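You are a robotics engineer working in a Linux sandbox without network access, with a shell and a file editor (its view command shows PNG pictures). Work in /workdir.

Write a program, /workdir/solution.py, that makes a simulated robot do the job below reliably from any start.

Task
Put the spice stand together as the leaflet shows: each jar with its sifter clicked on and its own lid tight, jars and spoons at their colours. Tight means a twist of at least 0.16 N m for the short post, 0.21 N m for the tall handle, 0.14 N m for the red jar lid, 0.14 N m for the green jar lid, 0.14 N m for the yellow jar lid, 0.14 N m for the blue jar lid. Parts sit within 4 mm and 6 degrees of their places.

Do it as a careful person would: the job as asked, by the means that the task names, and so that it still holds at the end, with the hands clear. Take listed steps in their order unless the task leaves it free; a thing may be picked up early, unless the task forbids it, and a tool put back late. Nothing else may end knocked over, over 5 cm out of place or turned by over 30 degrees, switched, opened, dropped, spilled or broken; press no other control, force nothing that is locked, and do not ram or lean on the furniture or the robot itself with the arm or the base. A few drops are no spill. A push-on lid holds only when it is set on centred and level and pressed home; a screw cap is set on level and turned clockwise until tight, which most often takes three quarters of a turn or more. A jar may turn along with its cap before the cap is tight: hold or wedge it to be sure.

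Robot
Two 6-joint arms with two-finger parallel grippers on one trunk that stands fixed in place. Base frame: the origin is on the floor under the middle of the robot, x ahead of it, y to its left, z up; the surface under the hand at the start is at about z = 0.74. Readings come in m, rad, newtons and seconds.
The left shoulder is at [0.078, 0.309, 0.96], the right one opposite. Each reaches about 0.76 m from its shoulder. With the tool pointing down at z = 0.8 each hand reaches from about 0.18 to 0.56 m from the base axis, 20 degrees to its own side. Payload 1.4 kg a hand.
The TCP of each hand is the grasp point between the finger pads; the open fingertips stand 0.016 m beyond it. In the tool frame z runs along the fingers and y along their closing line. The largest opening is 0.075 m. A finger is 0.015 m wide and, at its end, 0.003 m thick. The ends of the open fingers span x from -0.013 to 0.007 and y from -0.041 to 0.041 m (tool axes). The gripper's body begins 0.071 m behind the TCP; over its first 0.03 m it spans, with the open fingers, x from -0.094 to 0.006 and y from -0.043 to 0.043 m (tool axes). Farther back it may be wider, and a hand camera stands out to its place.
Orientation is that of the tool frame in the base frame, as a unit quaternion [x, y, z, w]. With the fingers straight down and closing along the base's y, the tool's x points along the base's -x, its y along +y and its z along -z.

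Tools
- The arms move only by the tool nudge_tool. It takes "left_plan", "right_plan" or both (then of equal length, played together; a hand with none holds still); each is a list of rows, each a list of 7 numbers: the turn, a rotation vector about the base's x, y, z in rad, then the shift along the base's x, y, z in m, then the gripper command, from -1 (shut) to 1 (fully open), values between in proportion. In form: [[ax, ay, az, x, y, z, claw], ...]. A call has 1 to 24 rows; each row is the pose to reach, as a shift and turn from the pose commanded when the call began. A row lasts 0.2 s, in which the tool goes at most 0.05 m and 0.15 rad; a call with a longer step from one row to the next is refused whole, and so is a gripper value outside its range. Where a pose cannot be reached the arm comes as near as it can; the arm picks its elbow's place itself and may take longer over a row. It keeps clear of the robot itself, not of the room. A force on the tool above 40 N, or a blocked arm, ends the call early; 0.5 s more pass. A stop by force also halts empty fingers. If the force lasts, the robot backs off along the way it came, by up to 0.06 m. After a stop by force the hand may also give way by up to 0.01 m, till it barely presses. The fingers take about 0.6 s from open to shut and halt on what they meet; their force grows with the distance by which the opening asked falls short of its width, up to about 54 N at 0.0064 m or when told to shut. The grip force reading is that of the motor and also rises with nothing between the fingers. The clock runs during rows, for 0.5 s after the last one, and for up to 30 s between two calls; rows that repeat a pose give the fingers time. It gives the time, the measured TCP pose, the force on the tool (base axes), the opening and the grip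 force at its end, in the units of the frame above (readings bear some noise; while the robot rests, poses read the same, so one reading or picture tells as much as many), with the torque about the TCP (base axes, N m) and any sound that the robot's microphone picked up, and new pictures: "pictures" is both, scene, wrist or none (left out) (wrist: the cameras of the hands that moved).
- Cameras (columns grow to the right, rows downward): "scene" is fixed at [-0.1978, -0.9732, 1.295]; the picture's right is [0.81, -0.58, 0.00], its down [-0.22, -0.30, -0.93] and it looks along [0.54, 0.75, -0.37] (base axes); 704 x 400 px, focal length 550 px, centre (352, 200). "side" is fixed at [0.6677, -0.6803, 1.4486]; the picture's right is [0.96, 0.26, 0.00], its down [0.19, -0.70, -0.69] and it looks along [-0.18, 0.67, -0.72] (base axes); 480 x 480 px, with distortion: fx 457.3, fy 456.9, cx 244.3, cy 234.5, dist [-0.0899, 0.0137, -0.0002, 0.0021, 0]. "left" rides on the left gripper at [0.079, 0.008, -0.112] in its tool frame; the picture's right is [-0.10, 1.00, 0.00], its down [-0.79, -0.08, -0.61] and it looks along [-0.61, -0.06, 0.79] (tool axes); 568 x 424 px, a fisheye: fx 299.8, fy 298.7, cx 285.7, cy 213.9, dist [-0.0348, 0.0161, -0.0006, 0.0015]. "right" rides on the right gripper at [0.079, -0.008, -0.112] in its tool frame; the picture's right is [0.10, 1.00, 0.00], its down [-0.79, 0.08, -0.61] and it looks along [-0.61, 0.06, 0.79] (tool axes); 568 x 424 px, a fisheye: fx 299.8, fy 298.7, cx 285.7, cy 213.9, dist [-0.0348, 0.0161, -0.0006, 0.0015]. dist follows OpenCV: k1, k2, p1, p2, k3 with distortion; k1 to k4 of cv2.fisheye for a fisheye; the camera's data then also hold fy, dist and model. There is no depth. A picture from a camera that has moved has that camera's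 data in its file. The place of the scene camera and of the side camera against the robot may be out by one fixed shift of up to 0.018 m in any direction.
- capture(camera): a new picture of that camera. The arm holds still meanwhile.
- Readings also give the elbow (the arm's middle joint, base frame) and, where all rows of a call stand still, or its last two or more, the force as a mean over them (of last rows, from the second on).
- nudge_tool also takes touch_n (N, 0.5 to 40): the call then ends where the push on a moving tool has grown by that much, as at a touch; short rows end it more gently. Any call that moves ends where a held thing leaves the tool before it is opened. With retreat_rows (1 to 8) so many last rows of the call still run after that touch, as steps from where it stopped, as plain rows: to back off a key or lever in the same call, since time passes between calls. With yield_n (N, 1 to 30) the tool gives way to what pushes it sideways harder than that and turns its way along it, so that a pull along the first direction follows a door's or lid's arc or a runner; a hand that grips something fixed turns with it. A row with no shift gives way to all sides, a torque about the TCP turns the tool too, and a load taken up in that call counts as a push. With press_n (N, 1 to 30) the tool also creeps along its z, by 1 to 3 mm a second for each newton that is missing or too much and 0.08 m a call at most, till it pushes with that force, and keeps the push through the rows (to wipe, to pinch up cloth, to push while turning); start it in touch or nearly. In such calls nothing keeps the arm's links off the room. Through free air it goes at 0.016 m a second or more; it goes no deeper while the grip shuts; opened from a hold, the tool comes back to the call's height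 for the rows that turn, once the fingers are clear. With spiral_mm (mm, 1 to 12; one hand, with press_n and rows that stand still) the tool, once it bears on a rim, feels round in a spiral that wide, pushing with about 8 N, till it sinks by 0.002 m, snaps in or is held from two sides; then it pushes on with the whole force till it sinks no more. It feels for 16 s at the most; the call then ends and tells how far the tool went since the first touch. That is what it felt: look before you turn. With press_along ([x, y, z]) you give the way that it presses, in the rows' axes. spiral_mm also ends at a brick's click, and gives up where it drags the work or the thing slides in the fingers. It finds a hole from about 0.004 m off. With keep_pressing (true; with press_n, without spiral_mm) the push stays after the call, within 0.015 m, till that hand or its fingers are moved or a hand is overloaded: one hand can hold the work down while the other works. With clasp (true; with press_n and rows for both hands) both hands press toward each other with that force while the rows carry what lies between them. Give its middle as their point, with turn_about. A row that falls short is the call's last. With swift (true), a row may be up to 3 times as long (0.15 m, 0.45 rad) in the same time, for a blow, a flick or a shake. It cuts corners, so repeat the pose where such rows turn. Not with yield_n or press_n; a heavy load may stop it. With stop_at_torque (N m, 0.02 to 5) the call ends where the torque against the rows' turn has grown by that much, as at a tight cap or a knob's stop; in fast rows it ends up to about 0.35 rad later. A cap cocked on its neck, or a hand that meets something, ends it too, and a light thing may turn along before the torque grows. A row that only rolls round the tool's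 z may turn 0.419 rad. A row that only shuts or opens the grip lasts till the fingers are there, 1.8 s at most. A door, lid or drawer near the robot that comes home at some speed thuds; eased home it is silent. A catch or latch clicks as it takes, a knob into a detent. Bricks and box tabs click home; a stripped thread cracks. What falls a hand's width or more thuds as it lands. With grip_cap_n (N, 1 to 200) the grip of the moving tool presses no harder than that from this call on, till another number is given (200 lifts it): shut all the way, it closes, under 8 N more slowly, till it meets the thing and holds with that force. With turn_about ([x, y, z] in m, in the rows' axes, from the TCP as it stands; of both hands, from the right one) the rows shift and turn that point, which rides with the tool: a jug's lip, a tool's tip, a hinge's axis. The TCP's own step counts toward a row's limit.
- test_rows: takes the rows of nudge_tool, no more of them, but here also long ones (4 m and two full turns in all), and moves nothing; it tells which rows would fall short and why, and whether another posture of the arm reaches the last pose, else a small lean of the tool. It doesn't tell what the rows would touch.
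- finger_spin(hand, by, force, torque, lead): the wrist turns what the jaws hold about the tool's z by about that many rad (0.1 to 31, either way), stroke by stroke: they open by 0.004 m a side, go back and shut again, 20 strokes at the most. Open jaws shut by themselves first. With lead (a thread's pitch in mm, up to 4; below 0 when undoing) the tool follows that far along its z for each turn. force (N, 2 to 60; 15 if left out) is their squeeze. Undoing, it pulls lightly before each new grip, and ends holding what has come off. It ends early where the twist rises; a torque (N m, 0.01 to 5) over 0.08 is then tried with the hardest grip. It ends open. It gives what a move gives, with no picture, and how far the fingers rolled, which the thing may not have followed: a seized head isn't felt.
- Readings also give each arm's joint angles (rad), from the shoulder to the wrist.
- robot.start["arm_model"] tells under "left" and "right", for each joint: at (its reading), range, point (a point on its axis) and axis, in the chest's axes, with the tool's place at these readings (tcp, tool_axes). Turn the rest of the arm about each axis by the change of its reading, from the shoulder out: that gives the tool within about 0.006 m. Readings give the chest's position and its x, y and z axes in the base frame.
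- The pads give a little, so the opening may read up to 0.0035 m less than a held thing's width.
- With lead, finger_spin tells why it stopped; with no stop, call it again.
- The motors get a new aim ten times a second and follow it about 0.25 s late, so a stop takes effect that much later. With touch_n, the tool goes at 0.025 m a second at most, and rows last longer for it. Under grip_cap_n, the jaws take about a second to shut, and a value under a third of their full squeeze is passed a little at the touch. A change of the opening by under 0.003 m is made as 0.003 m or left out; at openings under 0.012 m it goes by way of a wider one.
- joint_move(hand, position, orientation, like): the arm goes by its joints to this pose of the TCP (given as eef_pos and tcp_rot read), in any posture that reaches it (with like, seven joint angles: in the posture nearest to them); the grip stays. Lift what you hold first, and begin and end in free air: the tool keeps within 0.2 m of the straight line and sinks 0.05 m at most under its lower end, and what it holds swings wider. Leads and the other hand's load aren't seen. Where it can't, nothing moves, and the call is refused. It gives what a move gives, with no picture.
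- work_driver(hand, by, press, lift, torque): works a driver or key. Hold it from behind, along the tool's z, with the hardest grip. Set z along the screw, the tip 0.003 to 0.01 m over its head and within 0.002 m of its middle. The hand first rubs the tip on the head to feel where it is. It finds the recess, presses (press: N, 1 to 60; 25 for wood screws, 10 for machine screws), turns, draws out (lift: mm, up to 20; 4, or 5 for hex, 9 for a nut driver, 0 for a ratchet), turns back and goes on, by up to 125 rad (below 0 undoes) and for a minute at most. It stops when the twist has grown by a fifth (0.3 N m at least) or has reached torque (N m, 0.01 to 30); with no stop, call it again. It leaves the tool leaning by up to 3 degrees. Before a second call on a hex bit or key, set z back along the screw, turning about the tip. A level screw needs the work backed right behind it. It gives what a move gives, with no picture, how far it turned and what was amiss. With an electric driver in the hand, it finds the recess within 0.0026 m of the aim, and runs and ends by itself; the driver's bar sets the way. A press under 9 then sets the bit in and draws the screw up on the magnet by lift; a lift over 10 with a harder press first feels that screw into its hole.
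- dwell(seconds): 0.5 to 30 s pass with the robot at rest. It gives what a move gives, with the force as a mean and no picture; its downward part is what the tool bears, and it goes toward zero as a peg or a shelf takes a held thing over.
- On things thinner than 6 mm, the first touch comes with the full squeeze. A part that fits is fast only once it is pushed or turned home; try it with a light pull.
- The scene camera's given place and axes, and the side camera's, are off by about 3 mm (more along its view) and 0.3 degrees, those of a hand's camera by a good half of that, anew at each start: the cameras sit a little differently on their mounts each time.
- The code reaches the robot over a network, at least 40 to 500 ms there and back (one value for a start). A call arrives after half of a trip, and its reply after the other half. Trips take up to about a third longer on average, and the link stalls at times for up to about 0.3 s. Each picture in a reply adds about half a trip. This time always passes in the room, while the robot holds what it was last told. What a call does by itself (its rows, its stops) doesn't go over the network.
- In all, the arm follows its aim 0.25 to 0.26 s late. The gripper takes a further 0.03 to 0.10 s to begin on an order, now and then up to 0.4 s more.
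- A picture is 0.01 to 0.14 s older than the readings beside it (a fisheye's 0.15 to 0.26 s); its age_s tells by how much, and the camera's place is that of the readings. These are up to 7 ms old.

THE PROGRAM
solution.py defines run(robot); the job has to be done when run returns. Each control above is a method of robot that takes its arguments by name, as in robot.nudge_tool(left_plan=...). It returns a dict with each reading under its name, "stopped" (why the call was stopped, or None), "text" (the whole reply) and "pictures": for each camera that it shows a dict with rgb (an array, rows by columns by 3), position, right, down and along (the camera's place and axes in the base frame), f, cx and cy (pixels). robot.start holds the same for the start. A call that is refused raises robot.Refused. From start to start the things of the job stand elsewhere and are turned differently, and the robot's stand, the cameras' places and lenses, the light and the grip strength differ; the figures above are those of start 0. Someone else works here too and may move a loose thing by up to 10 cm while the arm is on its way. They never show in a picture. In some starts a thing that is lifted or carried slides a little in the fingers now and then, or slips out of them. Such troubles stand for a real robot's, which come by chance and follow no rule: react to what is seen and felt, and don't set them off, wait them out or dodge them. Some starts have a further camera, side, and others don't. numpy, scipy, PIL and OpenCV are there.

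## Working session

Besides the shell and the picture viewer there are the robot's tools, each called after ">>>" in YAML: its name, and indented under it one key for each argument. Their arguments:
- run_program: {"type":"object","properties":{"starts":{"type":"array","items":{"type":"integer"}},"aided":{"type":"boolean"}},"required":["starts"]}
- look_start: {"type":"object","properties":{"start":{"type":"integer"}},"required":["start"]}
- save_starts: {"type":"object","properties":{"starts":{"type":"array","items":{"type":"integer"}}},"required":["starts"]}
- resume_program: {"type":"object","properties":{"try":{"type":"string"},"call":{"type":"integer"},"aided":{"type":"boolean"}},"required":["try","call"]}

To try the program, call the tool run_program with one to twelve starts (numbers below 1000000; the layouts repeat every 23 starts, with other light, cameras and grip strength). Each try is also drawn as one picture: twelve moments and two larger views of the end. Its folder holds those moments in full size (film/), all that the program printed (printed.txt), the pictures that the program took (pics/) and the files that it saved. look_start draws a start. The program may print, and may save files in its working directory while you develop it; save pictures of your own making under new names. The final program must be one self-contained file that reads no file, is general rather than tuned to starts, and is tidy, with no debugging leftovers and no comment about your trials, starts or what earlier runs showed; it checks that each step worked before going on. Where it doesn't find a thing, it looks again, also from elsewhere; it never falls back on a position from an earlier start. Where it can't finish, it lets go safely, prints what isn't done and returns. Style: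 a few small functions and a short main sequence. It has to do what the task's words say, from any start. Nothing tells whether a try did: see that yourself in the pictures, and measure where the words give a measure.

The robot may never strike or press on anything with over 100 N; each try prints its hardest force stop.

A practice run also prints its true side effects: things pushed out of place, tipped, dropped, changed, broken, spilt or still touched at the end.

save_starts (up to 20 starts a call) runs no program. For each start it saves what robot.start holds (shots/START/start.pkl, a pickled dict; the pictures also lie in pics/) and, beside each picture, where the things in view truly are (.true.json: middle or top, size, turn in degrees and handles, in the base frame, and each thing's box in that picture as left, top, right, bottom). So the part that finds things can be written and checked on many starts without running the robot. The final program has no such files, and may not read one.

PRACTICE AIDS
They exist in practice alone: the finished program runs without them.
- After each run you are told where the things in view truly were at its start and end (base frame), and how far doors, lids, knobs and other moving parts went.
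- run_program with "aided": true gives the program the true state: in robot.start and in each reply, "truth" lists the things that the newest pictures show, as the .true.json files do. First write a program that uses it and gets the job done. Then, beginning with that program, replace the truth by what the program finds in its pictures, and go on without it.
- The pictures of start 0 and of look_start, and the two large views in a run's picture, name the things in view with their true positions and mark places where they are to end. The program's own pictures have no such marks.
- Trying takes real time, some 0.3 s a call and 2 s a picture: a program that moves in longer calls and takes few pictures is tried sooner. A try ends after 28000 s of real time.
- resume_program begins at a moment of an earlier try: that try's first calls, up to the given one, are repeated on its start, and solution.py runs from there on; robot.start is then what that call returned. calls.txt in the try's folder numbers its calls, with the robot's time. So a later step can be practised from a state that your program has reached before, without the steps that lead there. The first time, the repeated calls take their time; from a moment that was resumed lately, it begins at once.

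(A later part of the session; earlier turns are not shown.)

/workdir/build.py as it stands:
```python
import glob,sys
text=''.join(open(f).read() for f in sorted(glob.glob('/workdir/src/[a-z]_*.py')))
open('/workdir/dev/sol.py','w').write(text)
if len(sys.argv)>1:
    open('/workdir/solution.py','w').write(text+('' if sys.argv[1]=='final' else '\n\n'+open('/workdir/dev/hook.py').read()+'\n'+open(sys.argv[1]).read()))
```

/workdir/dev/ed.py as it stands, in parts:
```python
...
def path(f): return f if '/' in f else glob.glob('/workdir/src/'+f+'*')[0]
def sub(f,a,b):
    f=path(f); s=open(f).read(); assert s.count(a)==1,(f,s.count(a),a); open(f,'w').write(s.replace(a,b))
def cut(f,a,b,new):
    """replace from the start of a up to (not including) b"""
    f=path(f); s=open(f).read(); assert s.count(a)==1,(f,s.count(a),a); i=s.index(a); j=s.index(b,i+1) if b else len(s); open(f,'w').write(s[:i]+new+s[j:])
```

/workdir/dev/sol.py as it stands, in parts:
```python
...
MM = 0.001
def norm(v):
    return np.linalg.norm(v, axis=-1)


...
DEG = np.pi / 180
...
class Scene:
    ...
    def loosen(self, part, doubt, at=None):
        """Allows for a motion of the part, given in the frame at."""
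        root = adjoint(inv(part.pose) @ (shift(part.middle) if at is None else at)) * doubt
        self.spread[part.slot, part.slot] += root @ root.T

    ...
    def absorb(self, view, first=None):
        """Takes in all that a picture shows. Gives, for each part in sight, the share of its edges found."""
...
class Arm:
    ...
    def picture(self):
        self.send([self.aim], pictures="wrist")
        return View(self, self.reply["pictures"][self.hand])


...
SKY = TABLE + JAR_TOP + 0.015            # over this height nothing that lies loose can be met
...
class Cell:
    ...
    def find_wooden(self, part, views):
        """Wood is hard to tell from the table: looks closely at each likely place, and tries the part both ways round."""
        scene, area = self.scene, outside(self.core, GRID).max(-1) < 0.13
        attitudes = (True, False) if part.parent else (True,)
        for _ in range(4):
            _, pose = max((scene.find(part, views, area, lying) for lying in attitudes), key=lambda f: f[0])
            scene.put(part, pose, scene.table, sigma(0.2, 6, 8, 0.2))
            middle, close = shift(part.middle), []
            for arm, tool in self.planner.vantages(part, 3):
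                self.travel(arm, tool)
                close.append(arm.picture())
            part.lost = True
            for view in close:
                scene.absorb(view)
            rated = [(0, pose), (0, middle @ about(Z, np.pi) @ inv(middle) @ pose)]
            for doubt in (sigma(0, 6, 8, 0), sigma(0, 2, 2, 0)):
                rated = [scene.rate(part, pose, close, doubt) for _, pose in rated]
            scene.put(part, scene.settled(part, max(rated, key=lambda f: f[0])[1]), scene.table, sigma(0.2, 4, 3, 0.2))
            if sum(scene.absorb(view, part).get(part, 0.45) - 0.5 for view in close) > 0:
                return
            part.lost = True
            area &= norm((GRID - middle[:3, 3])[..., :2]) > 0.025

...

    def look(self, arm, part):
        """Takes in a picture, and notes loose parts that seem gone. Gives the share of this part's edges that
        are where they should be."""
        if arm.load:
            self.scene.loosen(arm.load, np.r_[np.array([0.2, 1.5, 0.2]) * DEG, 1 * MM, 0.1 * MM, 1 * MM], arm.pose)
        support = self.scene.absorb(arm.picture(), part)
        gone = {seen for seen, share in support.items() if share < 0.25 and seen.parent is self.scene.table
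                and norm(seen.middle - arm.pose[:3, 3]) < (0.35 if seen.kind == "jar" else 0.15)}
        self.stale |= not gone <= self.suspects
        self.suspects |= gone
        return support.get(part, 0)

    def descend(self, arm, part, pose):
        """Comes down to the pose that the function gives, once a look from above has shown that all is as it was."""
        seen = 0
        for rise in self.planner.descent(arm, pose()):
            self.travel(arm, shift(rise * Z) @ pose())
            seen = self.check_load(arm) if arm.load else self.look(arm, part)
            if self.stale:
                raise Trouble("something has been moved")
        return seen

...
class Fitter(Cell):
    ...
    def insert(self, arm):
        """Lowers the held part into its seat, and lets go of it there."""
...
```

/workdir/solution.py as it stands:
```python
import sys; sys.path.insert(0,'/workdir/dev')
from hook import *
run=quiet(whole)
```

>>> run_program:
  starts: [16,9,17]

```text
start 16: the program crashed; ended at 187 s after 79 calls; force stops 0; side effects: sc post is still touched; picture: runs/033_start16/film.png
truly, at the start (base frame, m): spice stand base middle [0.352, 0.017, 0.754], turned -90.0 degrees; holder plate middle [0.466, 0.215, 0.763], turned -89.0 degrees; paprika spice jar middle [0.253, -0.139, 0.785], turned 15.0 degrees; red measuring spoon middle [0.227, 0.267, 0.746], turned 170.0 degrees; sage spice jar middle [0.318, -0.128, 0.785], turned -90.0 degrees; green measuring spoon middle [0.291, 0.25, 0.746], turned 176.0 degrees; mustard spice jar middle [0.458, -0.144, 0.785], turned -90.0 degrees; yellow measuring spoon middle [0.343, 0.27, 0.745], turned 178.0 degrees; allspice spice jar middle [0.583, -0.21, 0.785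], turned 127.0 degrees; blue measuring spoon middle [0.419, 0.249, 0.745], turned -172.0 degrees; short post middle [0.498, 0.001, 0.753], turned -161.0 degrees; tall handle middle [0.547, -0.107, 0.753], turned -95.0 degrees; white sifter middle [0.225, 0.037, 0.744], turned 134.0 degrees; red jar lid middle [0.385, -0.177, 0.75], turned 104.0 degrees; white sifter middle [0.279, 0.139, 0.744], turned 164.0 degrees; green jar lid middle [0.461, -0.225, 0.75], turned 99.0 degrees
truly, at the end (base frame, m): spice stand base middle [0.352, 0.017, 0.754], turned -90.0 degrees; holder plate middle [0.466, 0.215, 0.763], turned -89.0 degrees; paprika spice jar middle [0.253, -0.139, 0.785], turned 15.0 degrees; red measuring spoon middle [0.227, 0.267, 0.746], turned 170.0 degrees; sage spice jar middle [0.318, -0.128, 0.785], turned -90.0 degrees; green measuring spoon middle [0.291, 0.25, 0.746], turned 176.0 degrees; mustard spice jar middle [0.458, -0.144, 0.785], turned -90.0 degrees; yellow measuring spoon middle [0.343, 0.27, 0.745], turned 178.0 degrees; allspice spice jar middle [0.583, -0.21, 0.785], turned 127.0 degrees; blue measuring spoon middle [0.419, 0.249, 0.745], turned -172.0 degrees; short post middle [0.352, 0.015, 0.801], turned 33.0 degrees; tall handle middle [0.547, -0.107, 0.753], turned -95.0 degrees; white sifter middle [0.225, 0.037, 0.744], turned 134.0 degrees; red jar lid middle [0.385, -0.177, 0.75], turned 104.0 degrees; white sifter middle [0.279, 0.139, 0.744], turned 164.0 degrees; green jar lid middle [0.461, -0.225, 0.75], turned 99.0 degrees

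Traceback (most recent call last):
  File "/workdir/dev/hook.py", line 151, in run
    try: fn(robot)
         ~~^^^^^^^
  File "/workdir/dev/hook.py", line 141, in whole
    job.attempt(job.mount,part)
    ~~~~~~~~~~~^^^^^^^^^^^^^^^^
  File "/workdir/dev/sol.py", line 1713, in attempt
    return step(*parts)
  File "/workdir/dev/hook.py", line 112, in mount
    try: _mount(self,part)
         ~~~~~~^^^^^^^^^^^
  File "/workdir/dev/sol.py", line 1671, in mount
    self.insert(self.fetch(part))
    ~~~~~~~~~~~^^^^^^^^^^^^^^^^^^
  File "/workdir/dev/sol.py", line 1526, in insert
    arm.settle(over((mouth + 3 * MM) * Z), part.local[:3, 3], 1.2 * MM)
    ~~~~~~~~~~^^^^^^^^^^^^^^^^^^^^^^^^^^^^^^^^^^^^^^^^^^^^^^^^^^^^^^^^^
TypeError: settle() takes from 2 to 3 positional arguments but 4 were given

start 9: the program crashed; ended at 303 s after 138 calls; force stops 0; side effects: sc post is still touched; picture: runs/033_start9/film.png
truly, at the start (base frame, m): spice stand base middle [0.472, -0.079, 0.754], turned 87.0 degrees; holder plate middle [0.615, 0.13, 0.763], turned -90.0 degrees; paprika spice jar middle [0.321, -0.254, 0.785], turned -111.0 degrees; red measuring spoon middle [0.33, 0.157, 0.746], turned -180.0 degrees; sage spice jar middle [0.319, -0.179, 0.785], turned -107.0 degrees; green measuring spoon middle [0.389, 0.151, 0.746], turned -172.0 degrees; mustard spice jar middle [0.42, -0.241, 0.785], turned -57.0 degrees; yellow measuring spoon middle [0.438, 0.163, 0.745], turned 180.0 degrees; allspice spice jar middle [0.643, -0.191, 0.785], turned -51.0 degrees; blue measuring spoon middle [0.483, 0.139, 0.745], turned -176.0 degrees; short post middle [0.627, -0.086, 0.753], turned 45.0 degrees; tall handle middle [0.668, -0.283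, 0.753], turned -73.0 degrees; white sifter middle [0.34, -0.032, 0.744], turned -11.0 degrees; red jar lid middle [0.502, -0.284, 0.75], turned 102.0 degrees; white sifter middle [0.326, 0.059, 0.744], turned 102.0 degrees; green jar lid middle [0.577, -0.288, 0.75], turned 149.0 degrees
truly, at the end (base frame, m): spice stand base middle [0.472, -0.079, 0.754], turned 87.0 degrees; holder plate middle [0.615, 0.13, 0.763], turned -90.0 degrees; paprika spice jar middle [0.321, -0.254, 0.785], turned -111.0 degrees; red measuring spoon middle [0.33, 0.157, 0.746], turned -180.0 degrees; sage spice jar middle [0.319, -0.179, 0.785], turned -107.0 degrees; green measuring spoon middle [0.389, 0.151, 0.746], turned -172.0 degrees; mustard spice jar middle [0.502, -0.218, 0.785], turned -60.0 degrees; yellow measuring spoon middle [0.438, 0.163, 0.745], turned 180.0 degrees; allspice spice jar middle [0.643, -0.191, 0.785], turned -51.0 degrees; blue measuring spoon middle [0.483, 0.139, 0.745], turned -176.0 degrees; short post middle [0.471, -0.079, 0.8], turned 90.0 degrees; tall handle middle [0.668, -0.283, 0.753], turned -73.0 degrees; white sifter middle [0.34, -0.032, 0.744], turned -11.0 degrees; red jar lid middle [0.502, -0.284, 0.75], turned 102.0 degrees; white sifter middle [0.326, 0.059, 0.744], turned 102.0 degrees; green jar lid middle [0.577, -0.288, 0.75], turned 149.0 degrees
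[81 185s] TROUBLE something has been moved

Traceback (most recent call last):
  File "/workdir/dev/hook.py", line 151, in run
    try: fn(robot)
         ~~^^^^^^^
  File "/workdir/dev/hook.py", line 141, in whole
    job.attempt(job.mount,part)
    ~~~~~~~~~~~^^^^^^^^^^^^^^^^
  File "/workdir/dev/sol.py", line 1713, in attempt
    return step(*parts)
  File "/workdir/dev/hook.py", line 112, in mount
    try: _mount(self,part)
         ~~~~~~^^^^^^^^^^^
  File "/workdir/dev/sol.py", line 1671, in mount
    self.insert(self.fetch(part))
    ~~~~~~~~~~~^^^^^^^^^^^^^^^^^^
  File "/workdir/dev/sol.py", line 1526, in insert
    arm.settle(over((mouth + 3 * MM) * Z), part.local[:3, 3], 1.2 * MM)
    ~~~~~~~~~~^^^^^^^^^^^^^^^^^^^^^^^^^^^^^^^^^^^^^^^^^^^^^^^^^^^^^^^^^
TypeError: settle() takes from 2 to 3 positional arguments but 4 were given

start 17: the program crashed; ended at 485 s after 207 calls; force stops 0; side effects: sc post is still touched; picture: runs/033_start17/film.png
truly, at the start (base frame, m): spice stand base middle [0.386, -0.095, 0.754], turned -4.0 degrees; holder plate middle [0.605, 0.106, 0.763], turned -84.0 degrees; paprika spice jar middle [0.341, -0.229, 0.785], turned -17.0 degrees; red measuring spoon middle [0.323, 0.153, 0.746], turned -168.0 degrees; sage spice jar middle [0.439, -0.23, 0.785], turned -68.0 degrees; green measuring spoon middle [0.388, 0.157, 0.746], turned 178.0 degrees; mustard spice jar middle [0.519, -0.214, 0.785], turned -99.0 degrees; yellow measuring spoon middle [0.438, 0.158, 0.745], turned 178.0 degrees; allspice spice jar middle [0.644, -0.266, 0.785], turned -134.0 degrees; blue measuring spoon middle [0.48, 0.165, 0.745], turned 177.0 degrees; short post middle [0.598, -0.053, 0.753], turned -95.0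 degrees; tall handle middle [0.634, -0.151, 0.753], turned 19.0 degrees; white sifter middle [0.319, 0.036, 0.744], turned 90.0 degrees; red jar lid middle [0.522, -0.282, 0.75], turned 90.0 degrees; white sifter middle [0.401, 0.062, 0.744], turned 89.0 degrees; green jar lid middle [0.567, -0.348, 0.75], turned 168.0 degrees
truly, at the end (base frame, m): spice stand base middle [0.386, -0.095, 0.754], turned -4.0 degrees; holder plate middle [0.605, 0.106, 0.763], turned -84.0 degrees; paprika spice jar middle [0.341, -0.229, 0.785], turned -17.0 degrees; red measuring spoon middle [0.323, 0.153, 0.746], turned -168.0 degrees; sage spice jar middle [0.439, -0.23, 0.785], turned -68.0 degrees; green measuring spoon middle [0.388, 0.157, 0.746], turned 178.0 degrees; mustard spice jar middle [0.593, -0.212, 0.785], turned -94.0 degrees; yellow measuring spoon middle [0.438, 0.158, 0.745], turned 178.0 degrees; allspice spice jar middle [0.644, -0.266, 0.785], turned -134.0 degrees; blue measuring spoon middle [0.48, 0.165, 0.745], turned 177.0 degrees; short post middle [0.387, -0.096, 0.799], turned 1.0 degrees; tall handle middle [0.634, -0.151, 0.753], turned 19.0 degrees; white sifter middle [0.319, 0.036, 0.744], turned 90.0 degrees; red jar lid middle [0.522, -0.282, 0.75], turned 90.0 degrees; white sifter middle [0.401, 0.062, 0.744], turned 89.0 degrees; green jar lid middle [0.567, -0.348, 0.75], turned 168.0 degrees
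[62 165s] TROUBLE something has been moved
[115 277s] TROUBLE the fingers missed the post

Traceback (most recent call last):
  File "/workdir/dev/hook.py", line 151, in run
    try: fn(robot)
         ~~^^^^^^^
  File "/workdir/dev/hook.py", line 141, in whole
    job.attempt(job.mount,part)
    ~~~~~~~~~~~^^^^^^^^^^^^^^^^
  File "/workdir/dev/sol.py", line 1713, in attempt
    return step(*parts)
  File "/workdir/dev/hook.py", line 112, in mount
    try: _mount(self,part)
         ~~~~~~^^^^^^^^^^^
  File "/workdir/dev/sol.py", line 1671, in mount
    self.insert(self.fetch(part))
    ~~~~~~~~~~~^^^^^^^^^^^^^^^^^^
  File "/workdir/dev/sol.py", line 1526, in insert
    arm.settle(over((mouth + 3 * MM) * Z), part.local[:3, 3], 1.2 * MM)
    ~~~~~~~~~~^^^^^^^^^^^^^^^^^^^^^^^^^^^^^^^^^^^^^^^^^^^^^^^^^^^^^^^^^
TypeError: settle() takes from 2 to 3 positional arguments but 4 were given
```

```bash
cd /workdir && sed -i 's/def settle(self,pose,point=np.zeros(3),\*\*kw):/def settle(self,pose,point=np.zeros(3),*a,**kw):/; s/_settle(self,pose,point,\*\*kw)/_settle(self,pose,point,*a,**kw)/' dev/hook.py && grep -n "_settle" dev/hook.py | head; cut -c1-190 runs/033_start17/log.txt | head -90; ls runs/033_start*/ck_*
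```

```text
68:_settle=Arm.settle
70:    n=ROBOT.n; _settle(self,pose,point,*a,**kw); log('  settle',ROBOT.n-n,(apply(self.pose,point)-apply(pose,point))*1e3,'bias',self.bias*1e3,'spare %.2f'%ik(self.side,pose)[1])
[38 80s]   find yellow lid 0.33 [0.342, -0.303] up 16
[38 80s]   find handle 0.29 [0.64, -0.127] axis -76 16
[47 118s]   look handle 0.75 moved [-1.3  0.9 -0.1] 0.2deg low:
[47 118s]   look handle 0.89 moved [ 0.8 -1.1  0.6] 0.2deg low:
[47 118s]   look handle 0.57 moved [-0.1  0.1  0.1] 0.0deg low:
[47 118s]   find post 0.33 [0.597, -0.033] axis -92 16
[57 149s]   look post 0.76 moved [ 0.6 -0.3  0.1] 1.4deg low:
[57 149s]   look post 0.73 moved [0.1 0.1 0.1] 0.3deg low:
[57 149s]   look post 0.69 moved [-0.2 -0.   0.3] 0.1deg low: yellow jar 0.07
[57 149s] SURVEY [] real 144 cpu 16 pics 42 moves 83
[57 149s] MOUNT post real 144 cpu 16 pics 42 moves 83
[57 149s] MOVE r post h21 tilt42 pitch50 incl15 -> up [0.39, -0.08] last
[60 162s]   look post 0.77 moved [-0.1 -0.1 -0.1] 0.0deg low:
[62 165s]   look post 0.00 moved [ 0.  -0.1 -0.3] 0.0deg low: plate 0.06 sifter 0.25 handle 0.00
[62 165s] TROUBLE something has been moved
something has been moved
[64 168s] SEARCH
[99 246s]   find yellow jar 0.64 [0.601, -0.191] up 16
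[99 246s]   lost: []
[99 246s] MOUNT post real 223 cpu 19 pics 69 moves 132
[99 246s] MOVE r post h30 tilt77 pitch32 incl30 -> lying [0.54, -0.01] 
[101 256s]   look post 0.77 moved [-0.   0.1 -0. ] 0.0deg low: yellow spoon 0.34
[103 259s]   look post 0.70 moved [-0.  -0.  -0.1] 0.0deg low: sifter 0.41
[105 262s]   look post 0.77 moved [ 0.1  0.2 -0.1] 0.0deg low:
[111 270s]   settle 6 [-0.9  0.3 -1.1] bias [-2.8 -6.6 -3.5  1.3  0.9 -0.9] spare 0.36
[113 273s]   look post 0.51 moved [ 0.1  0.2 -0.2] 0.0deg low:
[115 277s]   grip 0.0 F 2
[115 277s] TROUBLE the fingers missed the post
the fingers missed the post
[120 284s] SEARCH
[156 363s]   find post 0.40 [0.616, -0.032] axis -88 16
[156 363s]   find post 0.16 [0.619, -0.01] up 16
[163 388s]   look post 0.84 moved [-1.1 -0.9 -0. ] 1.3deg low:
[163 388s]   look post 0.69 moved [0.4 0.1 0.1] 0.4deg low:
[163 388s]   look post 0.87 moved [0.2 0.3 0.1] 0.3deg low:
[163 388s]   lost: []
[163 388s] MOUNT post real 342 cpu 28 pics 105 moves 207
[163 388s] MOVE r post h21 tilt77 pitch32 incl30 -> lying [0.56, -0.05] 
[166 404s]   look post 0.70 moved [ 0.1  0.1 -0. ] 0.1deg low:
[168 407s]   look post 0.58 moved [-0.1  0.2  0. ] 0.0deg low:
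[170 410s]   look post 0.67 moved [ 0.2  0.2 -0.1] 0.2deg low:
[172 413s]   settle 2 [-0.5  0.3 -0.3] bias [ 0.2  7.7 -8.8 -4.3  0.1  0.8] spare 0.29
[174 415s]   look post 0.75 moved [ 0.1  0.2 -0.1] 0.0deg low:
[176 419s]   grip 25.5 F 36
[178 422s]   look post 0.64 moved [ 0.4 -1.4 -1.9] 4.9deg low:
[181 433s]   look post 0.91 moved [-0.6  1.2 -1.1] 2.0deg low:
[183 436s]   look post 0.67 moved [-0.3 -0.8 -0.4] 1.3deg low:
[185 440s]   push at [-166.7  -25.9   -0.8] F [1.3, -0.1, 5.9]
[189 446s]   look post 0.55 moved [2.8 0.3 0.1] 0.9deg low: handle 0.47
[189 446s] MOVE r post h30 tilt42 pitch48 incl0 -> up [0.39, -0.08] last
[191 451s]   look post 0.47 moved [ 0.1  0.3 -0.2] 0.0deg low:
[193 454s]   look post 0.75 moved [ 0.3  0.6 -0.5] 0.4deg low:
[195 457s]   look post 0.86 moved [ 0.1  0.2 -0.4] 0.1deg low: blue lid 0.27
[197 460s]   settle 2 [-1.1 -0.3 -0.5] bias [-1.8  3.7 -6.6  7.3 -0.9 -1. ] spare 0.32
[198 463s]   grip 25.8 F 36
[200 466s]   look post 0.87 moved [-1.5  1.  -0.3] 0.6deg low: blue lid 0.29
[203 478s]   look post 0.92 moved [ 1.   1.1 -1. ] 0.2deg low:
[205 482s]   look post 0.92 moved [ 0.6 -1.7 -0.8] 0.3deg low: handle 0.41
[207 484s]   look post 0.92 moved [ 0.3 -0.6  0. ] 0.4deg low: handle 0.33
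runs/033_start16/ck_0056.pkl
runs/033_start17/ck_0057.pkl
runs/033_start17/ck_0099.pkl
runs/033_start17/ck_0163.pkl
runs/033_start9/ck_0052.pkl
runs/033_start9/ck_0117.pkl
```

```bash
cd /workdir && cat dev/sheet.py; python3 dev/sheet.py 033_start17 58 115 3 0.6
```

```text
import sys,glob,cv2,numpy as np
# sheet.py run first last [cols] [scale]
run,a,b=sys.argv[1],int(sys.argv[2]),int(sys.argv[3]); cols=int(sys.argv[4]) if len(sys.argv)>4 else 3; sc=float(sys.argv[5]) if len(sys.argv)>5 else .6
ims=[cv2.resize(cv2.imread(f),None,fx=sc,fy=sc,interpolation=cv2.INTER_AREA) for f in sorted(glob.glob(f'/workdir/runs/{run}/v/*.jpg')) if a<=int(f[-8:-4])<=b][:16]
ims+=[ims[0]*0]*(-len(ims)%cols)
cv2.imwrite('/workdir/pics/sheet.jpg',np.vstack([np.hstack(ims[i:i+cols]) for i in range(0,len(ims),cols)]))
```

View /workdir/pics/sheet.jpg

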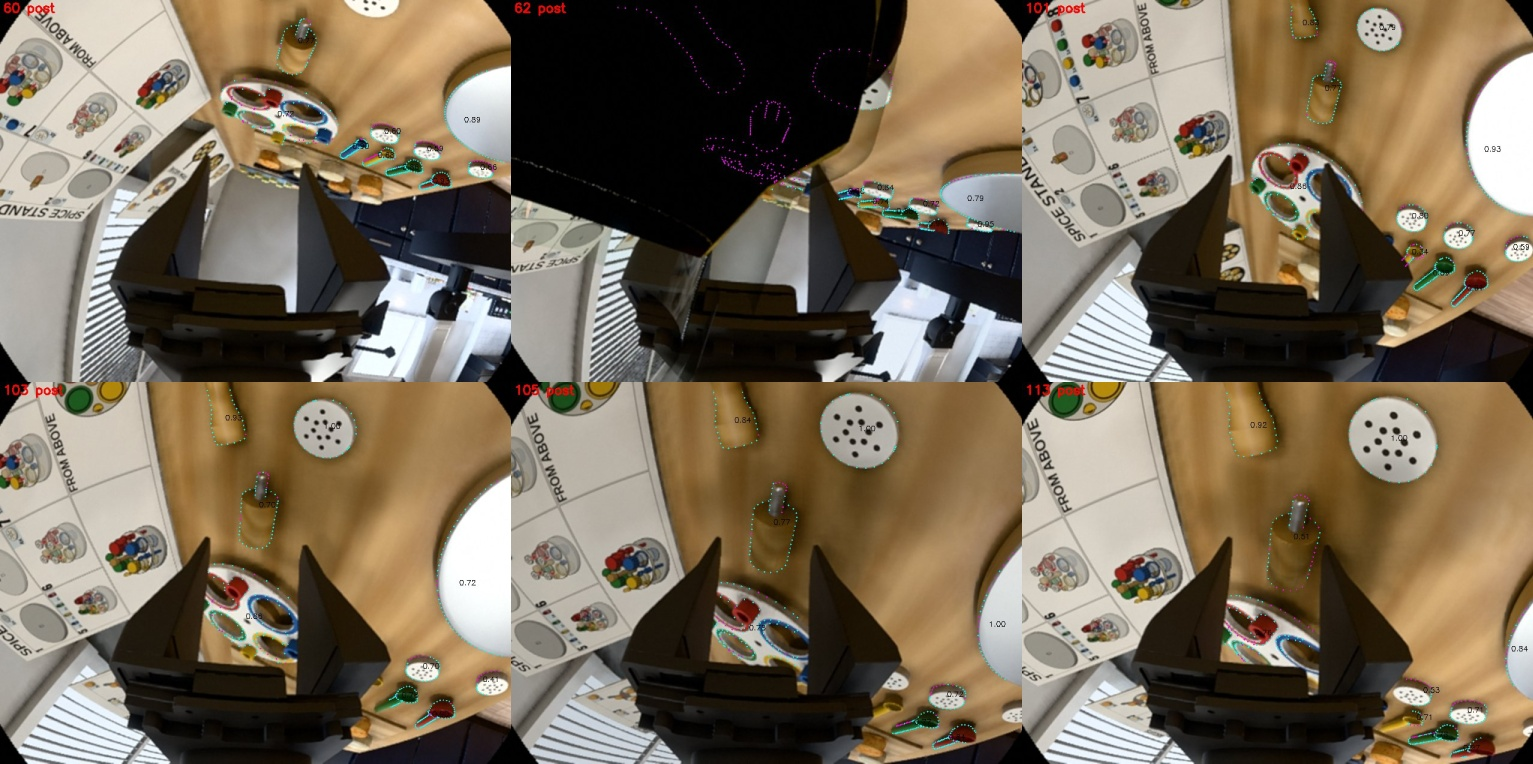

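```bash
cd /workdir && cat dev/ed.py && cat > /tmp/e.py <<'EOF'
import sys; sys.path.insert(0,'/workdir/dev')
from ed import *
sub('g_','''            for view in close:
                scene.absorb(view)
            rated''','''            for view in close:
                self.notice(view)
            rated''')
cut('g_','    def look(self, arm, part):','    def descend(','''    def notice(self, view, first=None):
        """Takes in a picture, and notes loose parts that seem gone."""
        support = self.scene.absorb(view, first)
        gone = {part for part, share in support.items() if share < 0.25 and part.parent is self.scene.table
                and norm(part.middle - view.tool[:3, 3]) < (0.35 if part.kind == "jar" else 0.15)}
        self.stale |= not gone <= self.suspects
        self.suspects |= gone
        return support

    def look(self, arm, part):
        """Takes a picture. Gives the share of this part's edges that are where they should be."""
        if arm.load:
            self.scene.loosen(arm.load, np.r_[np.array([0.2, 1.5, 0.2]) * DEG, 1 * MM, 0.1 * MM, 1 * MM], arm.pose)
        return self.notice(arm.picture(), part).get(part, 0)

''')
EOF
python3 /tmp/e.py && python3 build.py && python3 -c "
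import sys; sys.path.insert(0,'dev'); import hook"
```

```text
import glob
def path(f): return f if '/' in f else glob.glob('/workdir/src/'+f+'*')[0]
def sub(f,a,b):
    f=path(f); s=open(f).read(); assert s.count(a)==1,(f,s.count(a),a); open(f,'w').write(s.replace(a,b))
def cut(f,a,b,new):
    """replace from the start of a up to (not including) b"""
    f=path(f); s=open(f).read(); assert s.count(a)==1,(f,s.count(a),a); i=s.index(a); j=s.index(b,i+1) if b else len(s); open(f,'w').write(s[:i]+new+s[j:])
```

>>> run_program:
  starts: [16,9,17]

```text
start 16: the program ran to its end; ended at 2848 s after 1438 calls; force stops 0; side effects: sc jar2 is still touched; picture: runs/034_start16/film.png
truly, at the start (base frame, m): spice stand base middle [0.352, 0.017, 0.754], turned -90.0 degrees; holder plate middle [0.466, 0.215, 0.763], turned -89.0 degrees; paprika spice jar middle [0.253, -0.139, 0.785], turned 15.0 degrees; red measuring spoon middle [0.227, 0.267, 0.746], turned 170.0 degrees; sage spice jar middle [0.318, -0.128, 0.785], turned -90.0 degrees; green measuring spoon middle [0.291, 0.25, 0.746], turned 176.0 degrees; mustard spice jar middle [0.458, -0.144, 0.785], turned -90.0 degrees; yellow measuring spoon middle [0.343, 0.27, 0.745], turned 178.0 degrees; allspice spice jar middle [0.583, -0.21, 0.785], turned 127.0 degrees; blue measuring spoon middle [0.419, 0.249, 0.745], turned -172.0 degrees; short post middle [0.498, 0.001, 0.753], turned -161.0 degrees; tall handle middle [0.547, -0.107, 0.753], turned -95.0 degrees; white sifter middle [0.225, 0.037, 0.744], turned 134.0 degrees; red jar lid middle [0.385, -0.177, 0.75], turned 104.0 degrees; white sifter middle [0.279, 0.139, 0.744], turned 164.0 degrees; green jar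 lid middle [0.461, -0.225, 0.75], turned 99.0 degrees
truly, at the end (base frame, m): spice stand base middle [0.353, 0.017, 0.754], turned -90.0 degrees; holder plate middle [0.352, 0.017, 0.807], turned -145.0 degrees; paprika spice jar middle [0.345, -0.032, 0.801], turned -109.0 degrees; red measuring spoon middle [0.227, 0.267, 0.746], turned 170.0 degrees; sage spice jar middle [0.401, 0.007, 0.801], turned -168.0 degrees; green measuring spoon middle [0.291, 0.25, 0.746], turned 176.0 degrees; mustard spice jar middle [0.388, 0.049, 0.876], turned -11.0 degrees; yellow measuring spoon middle [0.343, 0.27, 0.745], turned 178.0 degrees; allspice spice jar middle [0.303, 0.027, 0.801], turned 83.0 degrees; blue measuring spoon middle [0.419, 0.249, 0.745], turned -172.0 degrees; short post middle [0.352, 0.017, 0.786], turned 64.0 degrees; tall handle middle [0.352, 0.017, 0.853], turned -108.0 degrees; white sifter middle [0.345, -0.032, 0.845], turned 71.0 degrees; red jar lid middle [0.345, -0.032, 0.842], turned -171.0 degrees; white sifter middle [0.303, 0.027, 0.845], turned 75.0 degrees; green jar lid middle [0.401, 0.007, 0.842], turned -159.0 degrees
[782 1544s] TROUBLE the blue lid cannot be turned
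[796 1563s] TROUBLE the blue lid cannot be turned
[811 1584s] TROUBLE the blue lid cannot be turned
[915 1792s] TROUBLE the green lid does not sit in its place
[1129 2233s] TROUBLE the right arm was stopped
[1138 2245s] TROUBLE the right arm was stopped
[1148 2258s] TROUBLE the right arm was stopped
[1251 2467s] TROUBLE the yellow lid does not enter its seat
[1296 2547s] TROUBLE the yellow lid is not where it was
[1341 2640s] TROUBLE the yellow lid is not where it was
[1436 2848s] TROUBLE the left hand does not get where it should
[1436 2848s] GAVE UP yellow lid

start 9: the program ran to its end; ended at 1296 s after 669 calls; force stops 0; side effects: sc jar1 is still touched; picture: runs/034_start9/film.png
truly, at the start (base frame, m): spice stand base middle [0.472, -0.079, 0.754], turned 87.0 degrees; holder plate middle [0.615, 0.13, 0.763], turned -90.0 degrees; paprika spice jar middle [0.321, -0.254, 0.785], turned -111.0 degrees; red measuring spoon middle [0.33, 0.157, 0.746], turned -180.0 degrees; sage spice jar middle [0.319, -0.179, 0.785], turned -107.0 degrees; green measuring spoon middle [0.389, 0.151, 0.746], turned -172.0 degrees; mustard spice jar middle [0.42, -0.241, 0.785], turned -57.0 degrees; yellow measuring spoon middle [0.438, 0.163, 0.745], turned 180.0 degrees; allspice spice jar middle [0.643, -0.191, 0.785], turned -51.0 degrees; blue measuring spoon middle [0.483, 0.139, 0.745], turned -176.0 degrees; short post middle [0.627, -0.086, 0.753], turned 45.0 degrees; tall handle middle [0.668, -0.283, 0.753], turned -73.0 degrees; white sifter middle [0.34, -0.032, 0.744], turned -11.0 degrees; red jar lid middle [0.502, -0.284, 0.75], turned 102.0 degrees; white sifter middle [0.326, 0.059, 0.744], turned 102.0 degrees; green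 jar lid middle [0.577, -0.288, 0.75], turned 149.0 degrees
truly, at the end (base frame, m): spice stand base middle [0.471, -0.079, 0.754], turned 87.0 degrees; holder plate middle [0.472, -0.079, 0.807], turned -118.0 degrees; paprika spice jar middle [0.486, -0.128, 0.801], turned -151.0 degrees; red measuring spoon middle [0.33, 0.157, 0.746], turned -180.0 degrees; sage spice jar middle [0.299, -0.189, 0.814], turned -124.0 degrees; green measuring spoon middle [0.389, 0.151, 0.746], turned -172.0 degrees; mustard spice jar middle [0.42, -0.241, 0.785], turned -57.0 degrees; yellow measuring spoon middle [0.438, 0.163, 0.745], turned 180.0 degrees; allspice spice jar middle [0.688, -0.102, 0.785], turned -51.0 degrees; blue measuring spoon middle [0.483, 0.139, 0.745], turned -176.0 degrees; short post middle [0.471, -0.079, 0.786], turned 76.0 degrees; tall handle middle [0.471, -0.079, 0.853], turned -70.0 degrees; white sifter middle [0.34, -0.032, 0.744], turned -11.0 degrees; red jar lid middle [0.502, -0.284, 0.75], turned 102.0 degrees; white sifter middle [0.326, 0.059, 0.744], turned 102.0 degrees; green jar lid middle [0.577, -0.288, 0.75], turned 149.0 degrees
[539 1096s] TROUBLE no free way for the right arm
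[560 1129s] TROUBLE no free way for the right arm
[584 1165s] TROUBLE the green jar cannot be put there as it is held
[605 1195s] TROUBLE the green jar cannot be put there as it is held
[626 1230s] TROUBLE no free way for the left arm
[648 1266s] TROUBLE no free way for the right arm
[669 1296s] TROUBLE no free way for the right arm
[669 1296s] GAVE UP green jar

start 17: the program ran to its end; ended at 2148 s after 1043 calls; force stops 0; side effects: none; picture: runs/034_start17/film.png
truly, at the start (base frame, m): spice stand base middle [0.386, -0.095, 0.754], turned -4.0 degrees; holder plate middle [0.605, 0.106, 0.763], turned -84.0 degrees; paprika spice jar middle [0.341, -0.229, 0.785], turned -17.0 degrees; red measuring spoon middle [0.323, 0.153, 0.746], turned -168.0 degrees; sage spice jar middle [0.439, -0.23, 0.785], turned -68.0 degrees; green measuring spoon middle [0.388, 0.157, 0.746], turned 178.0 degrees; mustard spice jar middle [0.519, -0.214, 0.785], turned -99.0 degrees; yellow measuring spoon middle [0.438, 0.158, 0.745], turned 178.0 degrees; allspice spice jar middle [0.644, -0.266, 0.785], turned -134.0 degrees; blue measuring spoon middle [0.48, 0.165, 0.745], turned 177.0 degrees; short post middle [0.598, -0.053, 0.753], turned -95.0 degrees; tall handle middle [0.634, -0.151, 0.753], turned 19.0 degrees; white sifter middle [0.319, 0.036, 0.744], turned 90.0 degrees; red jar lid middle [0.522, -0.282, 0.75], turned 90.0 degrees; white sifter middle [0.401, 0.062, 0.744], turned 89.0 degrees; green jar lid middle [0.567, -0.348, 0.75], turned 168.0 degrees
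truly, at the end (base frame, m): spice stand base middle [0.387, -0.095, 0.754], turned -4.0 degrees; holder plate middle [0.387, -0.095, 0.807], turned -119.0 degrees; paprika spice jar middle [0.4, -0.144, 0.801], turned -149.0 degrees; red measuring spoon middle [0.323, 0.153, 0.746], turned -168.0 degrees; sage spice jar middle [0.435, -0.082, 0.801], turned -21.0 degrees; green measuring spoon middle [0.388, 0.157, 0.746], turned 178.0 degrees; mustard spice jar middle [0.374, -0.048, 0.801], turned -136.0 degrees; yellow measuring spoon middle [0.438, 0.158, 0.745], turned 178.0 degrees; allspice spice jar middle [0.338, -0.11, 0.801], turned -126.0 degrees; blue measuring spoon middle [0.48, 0.165, 0.745], turned 177.0 degrees; short post middle [0.387, -0.095, 0.786], turned 110.0 degrees; tall handle middle [0.387, -0.095, 0.853], turned 59.0 degrees; white sifter middle [0.338, -0.11, 0.845], turned -42.0 degrees; red jar lid middle [0.522, -0.282, 0.75], turned 90.0 degrees; white sifter middle [0.4, -0.144, 0.845], turned -124.0 degrees; green jar lid middle [0.567, -0.348, 0.75], turned 168.0 degrees
/workdir/dev/hook.py:61: RuntimeWarning: invalid value encountered in arccos
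  return '%s %s h%.0f tilt%.0f pitch%.0f incl%.0f -> %s %s'%(m.arm.hand[0],m.part.name,g.points[m.grip][2]*1e3,np.degrees(np.arccos(-m.tool[2,2]))*np.sign(m.tool[2,0]),np.degrees(np.arccos(-T[2,2])),np.degrees(np.arcsin(abs(T[2,1]))),'up' if m.goal[2,2]>.7 else 'lying',m.goal[:2,3].round(2).tolist())
[263 583s] TROUBLE something has been moved
[969 2024s] TROUBLE the blue lid cannot be turned
[989 2061s] TROUBLE the blue lid cannot be turned
[1006 2093s] TROUBLE the blue lid cannot be turned
[1025 2128s] TROUBLE the blue lid cannot be turned
[1037 2147s] TROUBLE the blue lid is not where it was
[1037 2147s] GAVE UP blue lid
```

```bash
cd /workdir; for s in 16 17 9; do echo == $s; grep -E "MOUNT|MOVE|STROKE|CONFIRM|TROUBLE|SEARCH" runs/034_start$s/log.txt | cut -c1-95 | sed 's/ real.*//' | awk '{printf "%s | ", $0} /CONFIRM|TROUBLE/{print ""}' | sed -E 's/\[([0-9]+) [0-9]+s\]/\1/g; s/  +/ /g' ; done
```

```text
== 16
56 MOUNT post | 56 MOVE l post h30 tilt53 pitch37 incl0 -> up [0.35, 0.01] last | 90 CONFIRM post [0.5 0.6 5.1] tilt 0.8 | 
90 STROKE post left span 210 tilt 0 cost 2.5 | 205 CONFIRM post [ 0.5 0.2 -0.3] tilt 0.2 | 
205 MOUNT plate | 205 MOVE l plate h16 tilt-0 pitch1 incl0 -> up [0.35, 0.01] last | 233 CONFIRM plate [-0.1 -1.1 1.5] tilt 0.2 | 
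233 MOUNT handle | 233 MOVE r handle h46 tilt53 pitch34 incl0 -> up [0.35, 0.01] last | 264 CONFIRM handle [0.1 0.2 5.3] tilt 0.5 | 
264 STROKE handle left span 150 tilt 15 cost 3.7 | 372 CONFIRM handle [-0.1 0. 0.7] tilt 0.0 | 
372 MOUNT yellow jar | 372 MOVE r yellow jar h64 tilt-12 pitch12 incl0 -> up [0.35, 0.05] last | 405 CONFIRM yellow jar [-0.1 0.5 -0. ] tilt 1.1 | 
405 MOUNT blue jar | 405 MOVE r blue jar h64 tilt-24 pitch23 incl0 -> up [0.3, 0.02] last | 432 CONFIRM blue jar [-0.4 -1.1 -0.7] tilt 0.7 | 
432 MOUNT red jar | 432 MOVE r red jar h64 tilt-0 pitch1 incl0 -> up [0.33, -0.04] last | 459 CONFIRM red jar [-0.3 -1.1 -1.1] tilt 0.7 | 
459 MOUNT green jar | 459 MOVE r green jar h64 tilt-0 pitch1 incl0 -> up [0.39, -0.01] last | 489 CONFIRM green jar [-0. -0.2 0.6] tilt 0.5 | 
489 MOUNT sifter | 489 MOVE l sifter h5 tilt-0 pitch0 incl0 -> up [0.3, 0.02] last | 513 CONFIRM sifter [-0.8 -0.6 0.5] tilt 0.1 | 
513 STROKE sifter left span 0 tilt 0 cost 21.8 | 526 CONFIRM sifter [-0.3 0. 0.2] tilt 0.1 | 
526 MOUNT sifter | 526 MOVE l sifter h5 tilt-0 pitch0 incl0 -> up [0.36, 0.05] last | 550 CONFIRM sifter [-0.4 -0.4 1. ] tilt 0.2 | 
550 STROKE sifter left span 0 tilt 0 cost 21.7 | 561 CONFIRM sifter [-0.2 -0.2 -0.6] tilt 0.0 | 
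561 MOUNT sifter | 561 MOVE l sifter h5 tilt-20 pitch20 incl0 -> up [0.39, -0.01] last | 587 CONFIRM sifter [-0.1 -0. 1.1] tilt 0.2 | 
587 STROKE sifter right span 0 tilt 10 cost 21.9 | 602 CONFIRM sifter [ 0. -0. -0.2] tilt 0.2 | 
602 MOUNT sifter | 602 SEARCH | 637 MOVE r sifter h5 tilt10 pitch10 incl0 -> up [0.33, -0.04] last | 641 TROUBLE the right arm was stopped | 
645 MOUNT sifter | 645 MOVE r sifter h5 tilt10 pitch10 incl0 -> up [0.33, -0.04] last | 651 TROUBLE the right arm was stopped | 
655 MOUNT sifter | 655 MOVE r sifter h5 tilt10 pitch10 incl0 -> up [0.33, -0.04] last | 659 TROUBLE the right arm was stopped | 
663 MOUNT sifter | 663 MOVE r sifter h5 tilt10 pitch10 incl0 -> up [0.33, -0.04] last | 669 TROUBLE the right arm was stopped | 
674 MOUNT sifter | 674 MOVE r sifter h5 tilt-0 pitch0 incl0 -> up [0.33, -0.04] last | 680 TROUBLE the right arm was stopped | 
684 MOUNT sifter | 684 MOVE r sifter h5 tilt10 pitch10 incl0 -> up [0.33, -0.04] last | 688 TROUBLE the right arm was stopped | 
692 MOUNT sifter | 692 MOVE l sifter h5 tilt-20 pitch20 incl0 -> up [0.33, -0.04] last | 719 CONFIRM sifter [-0.1 0.3 1.1] tilt 0.5 | 
719 STROKE sifter right span 0 tilt 10 cost 22.0 | 732 CONFIRM sifter [ 0. -0. -0.2] tilt 0.2 | 
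732 MOUNT blue lid | 732 MOVE r blue lid h12 tilt-0 pitch1 incl0 -> up [0.3, 0.02] last | 771 CONFIRM blue lid [-0.4 0.1 6.1] tilt 0.5 | 
771 STROKE blue lid left span 90 tilt 40 cost 6.7 | 782 TROUBLE the blue lid cannot be turned | 
787 MOUNT blue lid | 787 STROKE blue lid left span 105 tilt 40 cost 6.6 | 796 TROUBLE the blue lid cannot be turned | 
801 MOUNT blue lid | 801 STROKE blue lid left span 105 tilt 40 cost 6.8 | 811 TROUBLE the blue lid cannot be turned | 
816 MOUNT blue lid | 816 STROKE blue lid left span 75 tilt 30 cost 6.8 | 890 CONFIRM blue lid [-0.2 -0.5 0.7] tilt 0.8 | 
890 MOUNT green lid | 890 MOVE r green lid h12 tilt-10 pitch9 incl0 -> up [0.39, -0.01] last | 915 CONFIRM green lid [-0.5 2. 8.2] tilt 0.9 | 
915 TROUBLE the green lid does not sit in its place | 
917 MOUNT green lid | 917 MOVE r green lid h12 tilt-10 pitch10 incl0 -> up [0.39, -0.01] last | 942 CONFIRM green lid [-0.9 1.8 7.7] tilt 0.3 | 
942 STROKE green lid left span 90 tilt 10 cost 5.6 | 1022 CONFIRM green lid [-0.3 3.4 0.2] tilt 0.7 | 
1022 MOUNT red lid | 1022 MOVE r red lid h12 tilt-0 pitch1 incl0 -> up [0.33, -0.04] last | 1053 CONFIRM red lid [ 0.2 -0. 6.4] tilt 0.3 | 
1053 STROKE red lid left span 90 tilt 10 cost 5.4 | 1124 CONFIRM red lid [-0.4 -0.2 -0.4] tilt 0.4 | 
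1124 MOUNT yellow lid | 1124 MOVE r yellow lid h12 tilt20 pitch20 incl0 -> up [0.35, 0.05] last | 1129 TROUBLE the right arm was stopped | 
1134 MOUNT yellow lid | 1134 MOVE r yellow lid h12 tilt20 pitch20 incl0 -> up [0.35, 0.05] last | 1138 TROUBLE the right arm was stopped | 
1144 MOUNT yellow lid | 1144 MOVE r yellow lid h12 tilt20 pitch20 incl0 -> up [0.35, 0.05] last | 1148 TROUBLE the right arm was stopped | 
1153 MOUNT yellow lid | 1153 MOVE r yellow lid h12 tilt10 pitch11 incl0 -> up [0.35, 0.05] last | 1251 TROUBLE the yellow lid does not enter its seat | 
1268 MOUNT yellow lid | 1268 MOVE r yellow lid h12 tilt10 pitch10 incl0 -> up [0.35, 0.05] last | 1292 CONFIRM yellow lid [1. 0.6 5.1] tilt 0.7 | 
1292 STROKE yellow lid right span 90 tilt 10 cost 6.5 | 1296 TROUBLE the yellow lid is not where it was | 
1301 MOUNT yellow lid | 1301 SEARCH | 1335 MOVE r yellow lid h12 tilt-40 pitch39 incl0 -> up [0.36, 0.05] last | 1341 TROUBLE the yellow lid is not where it was | 
1343 SEARCH | 1379 MOUNT yellow lid | 1379 SEARCH | 1414 MOVE l yellow lid h12 tilt-30 pitch30 incl0 -> up [0.36, 0.05] last | 1436 TROUBLE the left hand does not get where it should | 
== 17
56 MOUNT post | 56 MOVE r post h21 tilt42 pitch50 incl15 -> up [0.39, -0.09] last | 84 CONFIRM post [-0.1 0.8 5.2] tilt 0.7 | 
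84 STROKE post right span 195 tilt 0 cost 2.6 | 211 CONFIRM post [0.3 0.5 0.1] tilt 0.4 | 
211 MOUNT plate | 211 MOVE l plate h16 tilt12 pitch12 incl0 -> up [0.39, -0.08] last | 245 CONFIRM plate [0.2 0.2 1.1] tilt 0.3 | 
245 MOUNT handle | 245 MOVE r handle h84 tilt65 pitch36 incl30 -> up [0.39, -0.08] last | 263 TROUBLE something has been moved | 
265 SEARCH | 294 MOUNT handle | 294 MOVE r handle h84 tilt65 pitch36 incl30 -> up [0.39, -0.08] last | 322 CONFIRM handle [-0.1 -0.1 5. ] tilt 0.2 | 
322 STROKE handle right span 150 tilt 15 cost 4.0 | 437 CONFIRM handle [ 0.1 -0.7 0.3] tilt 0.0 | 
437 MOUNT red jar | 437 MOVE r red jar h64 tiltnan pitch0 incl0 -> up [0.41, -0.13] last | 493 CONFIRM red jar [-1.1 -0.7 -2.4] tilt 2.1 | 
493 MOUNT green jar | 493 MOVE r green jar h64 tilt-12 pitch11 incl0 -> up [0.44, -0.07] last | 523 CONFIRM green jar [-0.7 -0.4 0.3] tilt 0.5 | 
523 MOUNT yellow jar | 523 MOVE r yellow jar h64 tilt-0 pitch0 incl0 -> up [0.37, -0.03] last | 595 CONFIRM yellow jar [-0.5 -1.6 -0.5] tilt 0.4 | 
595 MOUNT blue jar | 595 MOVE r blue jar h64 tilt-35 pitch34 incl0 -> up [0.34, -0.1] last | 625 CONFIRM blue jar [-0.4 -0.9 -1. ] tilt 0.9 | 
625 MOUNT sifter | 625 MOVE r sifter h5 tilt-0 pitch0 incl0 -> up [0.34, -0.1] last | 651 CONFIRM sifter [-0.7 -0.7 0.3] tilt 0.1 | 
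651 STROKE sifter right span 0 tilt 0 cost 21.8 | 664 CONFIRM sifter [ 0. -0.4 -0.3] tilt 0.1 | 
664 MOUNT sifter | 664 MOVE r sifter h5 tilt-0 pitch0 incl0 -> up [0.4, -0.13] last | 690 CONFIRM sifter [-0.7 0.2 0.7] tilt 0.2 | 
690 STROKE sifter right span 0 tilt 0 cost 21.8 | 700 CONFIRM sifter [-0.3 -0.1 -1.4] tilt 0.0 | 
700 MOUNT sifter | 700 MOVE r sifter h5 tilt-30 pitch30 incl0 -> up [0.44, -0.06] last | 728 CONFIRM sifter [-0.4 0.7 0.7] tilt 0.3 | 
728 STROKE sifter right span 0 tilt 10 cost 22.0 | 742 CONFIRM sifter [-0.2 0.3 -0.6] tilt 0.2 | 
742 MOUNT sifter | 742 MOVE r sifter h5 tilt-20 pitch20 incl0 -> up [0.37, -0.03] last | 770 CONFIRM sifter [-0.1 -0.4 0.8] tilt 0.4 | 
770 STROKE sifter right span 0 tilt 0 cost 21.9 | 786 CONFIRM sifter [ 0. -0.2 -0.3] tilt 0.2 | 
786 MOUNT yellow lid | 786 MOVE r yellow lid h12 tilt-0 pitch0 incl0 -> up [0.37, -0.03] last | 815 CONFIRM yellow lid [-0.3 -0.1 6.3] tilt 0.6 | 
815 STROKE yellow lid right span 105 tilt 0 cost 4.9 | 928 CONFIRM yellow lid [-0. -0.2 0.5] tilt 0.8 | 
928 MOUNT blue lid | 928 MOVE r blue lid h12 tilt-0 pitch1 incl0 -> up [0.34, -0.09] last | 956 CONFIRM blue lid [-0.3 -0.3 5.7] tilt 0.4 | 
956 STROKE blue lid right span 90 tilt 40 cost 6.6 | 969 TROUBLE the blue lid cannot be turned | 
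974 MOUNT blue lid | 974 STROKE blue lid right span 90 tilt 40 cost 6.8 | 989 TROUBLE the blue lid cannot be turned | 
994 MOUNT blue lid | 994 STROKE blue lid right span 90 tilt 40 cost 6.7 | 1006 TROUBLE the blue lid cannot be turned | 
1014 MOUNT blue lid | 1014 STROKE blue lid right span 90 tilt 40 cost 6.9 | 1025 TROUBLE the blue lid cannot be turned | 
1033 MOUNT blue lid | 1033 STROKE blue lid right span 90 tilt 40 cost 6.9 | 1037 TROUBLE the blue lid is not where it was | 
== 9
54 MOUNT post | 54 SEARCH | 90 MOVE r post h30 tilt-120 pitch33 incl15 -> lying [0.33, -0.13] | 113 MOVE l post h30 tilt42 pitch50 incl15 -> up [0.48, -0.09] last | 143 CONFIRM post [0.3 0.7 5.2] tilt 0.9 | 
143 STROKE post right span 180 tilt 15 cost 3.0 | 256 CONFIRM post [0.5 0.5 0.6] tilt 0.3 | 
256 MOUNT plate | 256 MOVE l plate h16 tilt-24 pitch24 incl0 -> up [0.47, -0.09] last | 285 CONFIRM plate [-0. 0.2 0.9] tilt 0.5 | 
285 MOUNT handle | 285 MOVE r handle h46 tilt-120 pitch36 incl15 -> lying [0.62, -0.25] | 309 MOVE r handle h84 tilt65 pitch26 incl15 -> up [0.47, -0.09] last | 339 CONFIRM handle [-0.2 0.1 5.2] tilt 0.3 | 
339 STROKE handle right span 120 tilt 30 cost 4.7 | 503 CONFIRM handle [-0.4 -0.5 0.6] tilt 0.3 | 
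503 MOUNT red jar | 503 MOVE r red jar h64 tilt-12 pitch12 incl0 -> up [0.49, -0.14] last | 531 CONFIRM red jar [ 0.1 -0.4 -0.6] tilt 0.7 | 
531 MOUNT green jar | 531 MOVE r green jar h86 tilt-24 pitch24 incl0 -> up [0.52, -0.08] last | 539 TROUBLE no free way for the right arm | 
551 MOUNT green jar | 551 MOVE r green jar h86 tilt-24 pitch24 incl0 -> up [0.52, -0.08] last | 560 TROUBLE no free way for the right arm | 
572 MOUNT green jar | 572 MOVE r green jar h86 tilt-35 pitch35 incl0 -> up [0.52, -0.08] last | 584 TROUBLE the green jar cannot be put there as it is held | 
596 MOUNT green jar | 596 MOVE r green jar h86 tilt-35 pitch35 incl0 -> up [0.52, -0.08] last | 605 TROUBLE the green jar cannot be put there as it is held | 
617 MOUNT green jar | 617 MOVE l green jar h86 tilt-55 pitch55 incl0 -> up [0.52, -0.08] last | 626 TROUBLE no free way for the left arm | 
638 MOUNT green jar | 638 MOVE r green jar h86 tilt-24 pitch24 incl0 -> up [0.52, -0.08] last | 648 TROUBLE no free way for the right arm | 
660 MOUNT green jar | 660 MOVE r green jar h86 tilt-24 pitch24 incl0 -> up [0.52, -0.08] last | 669 TROUBLE no free way for the right arm | 
```

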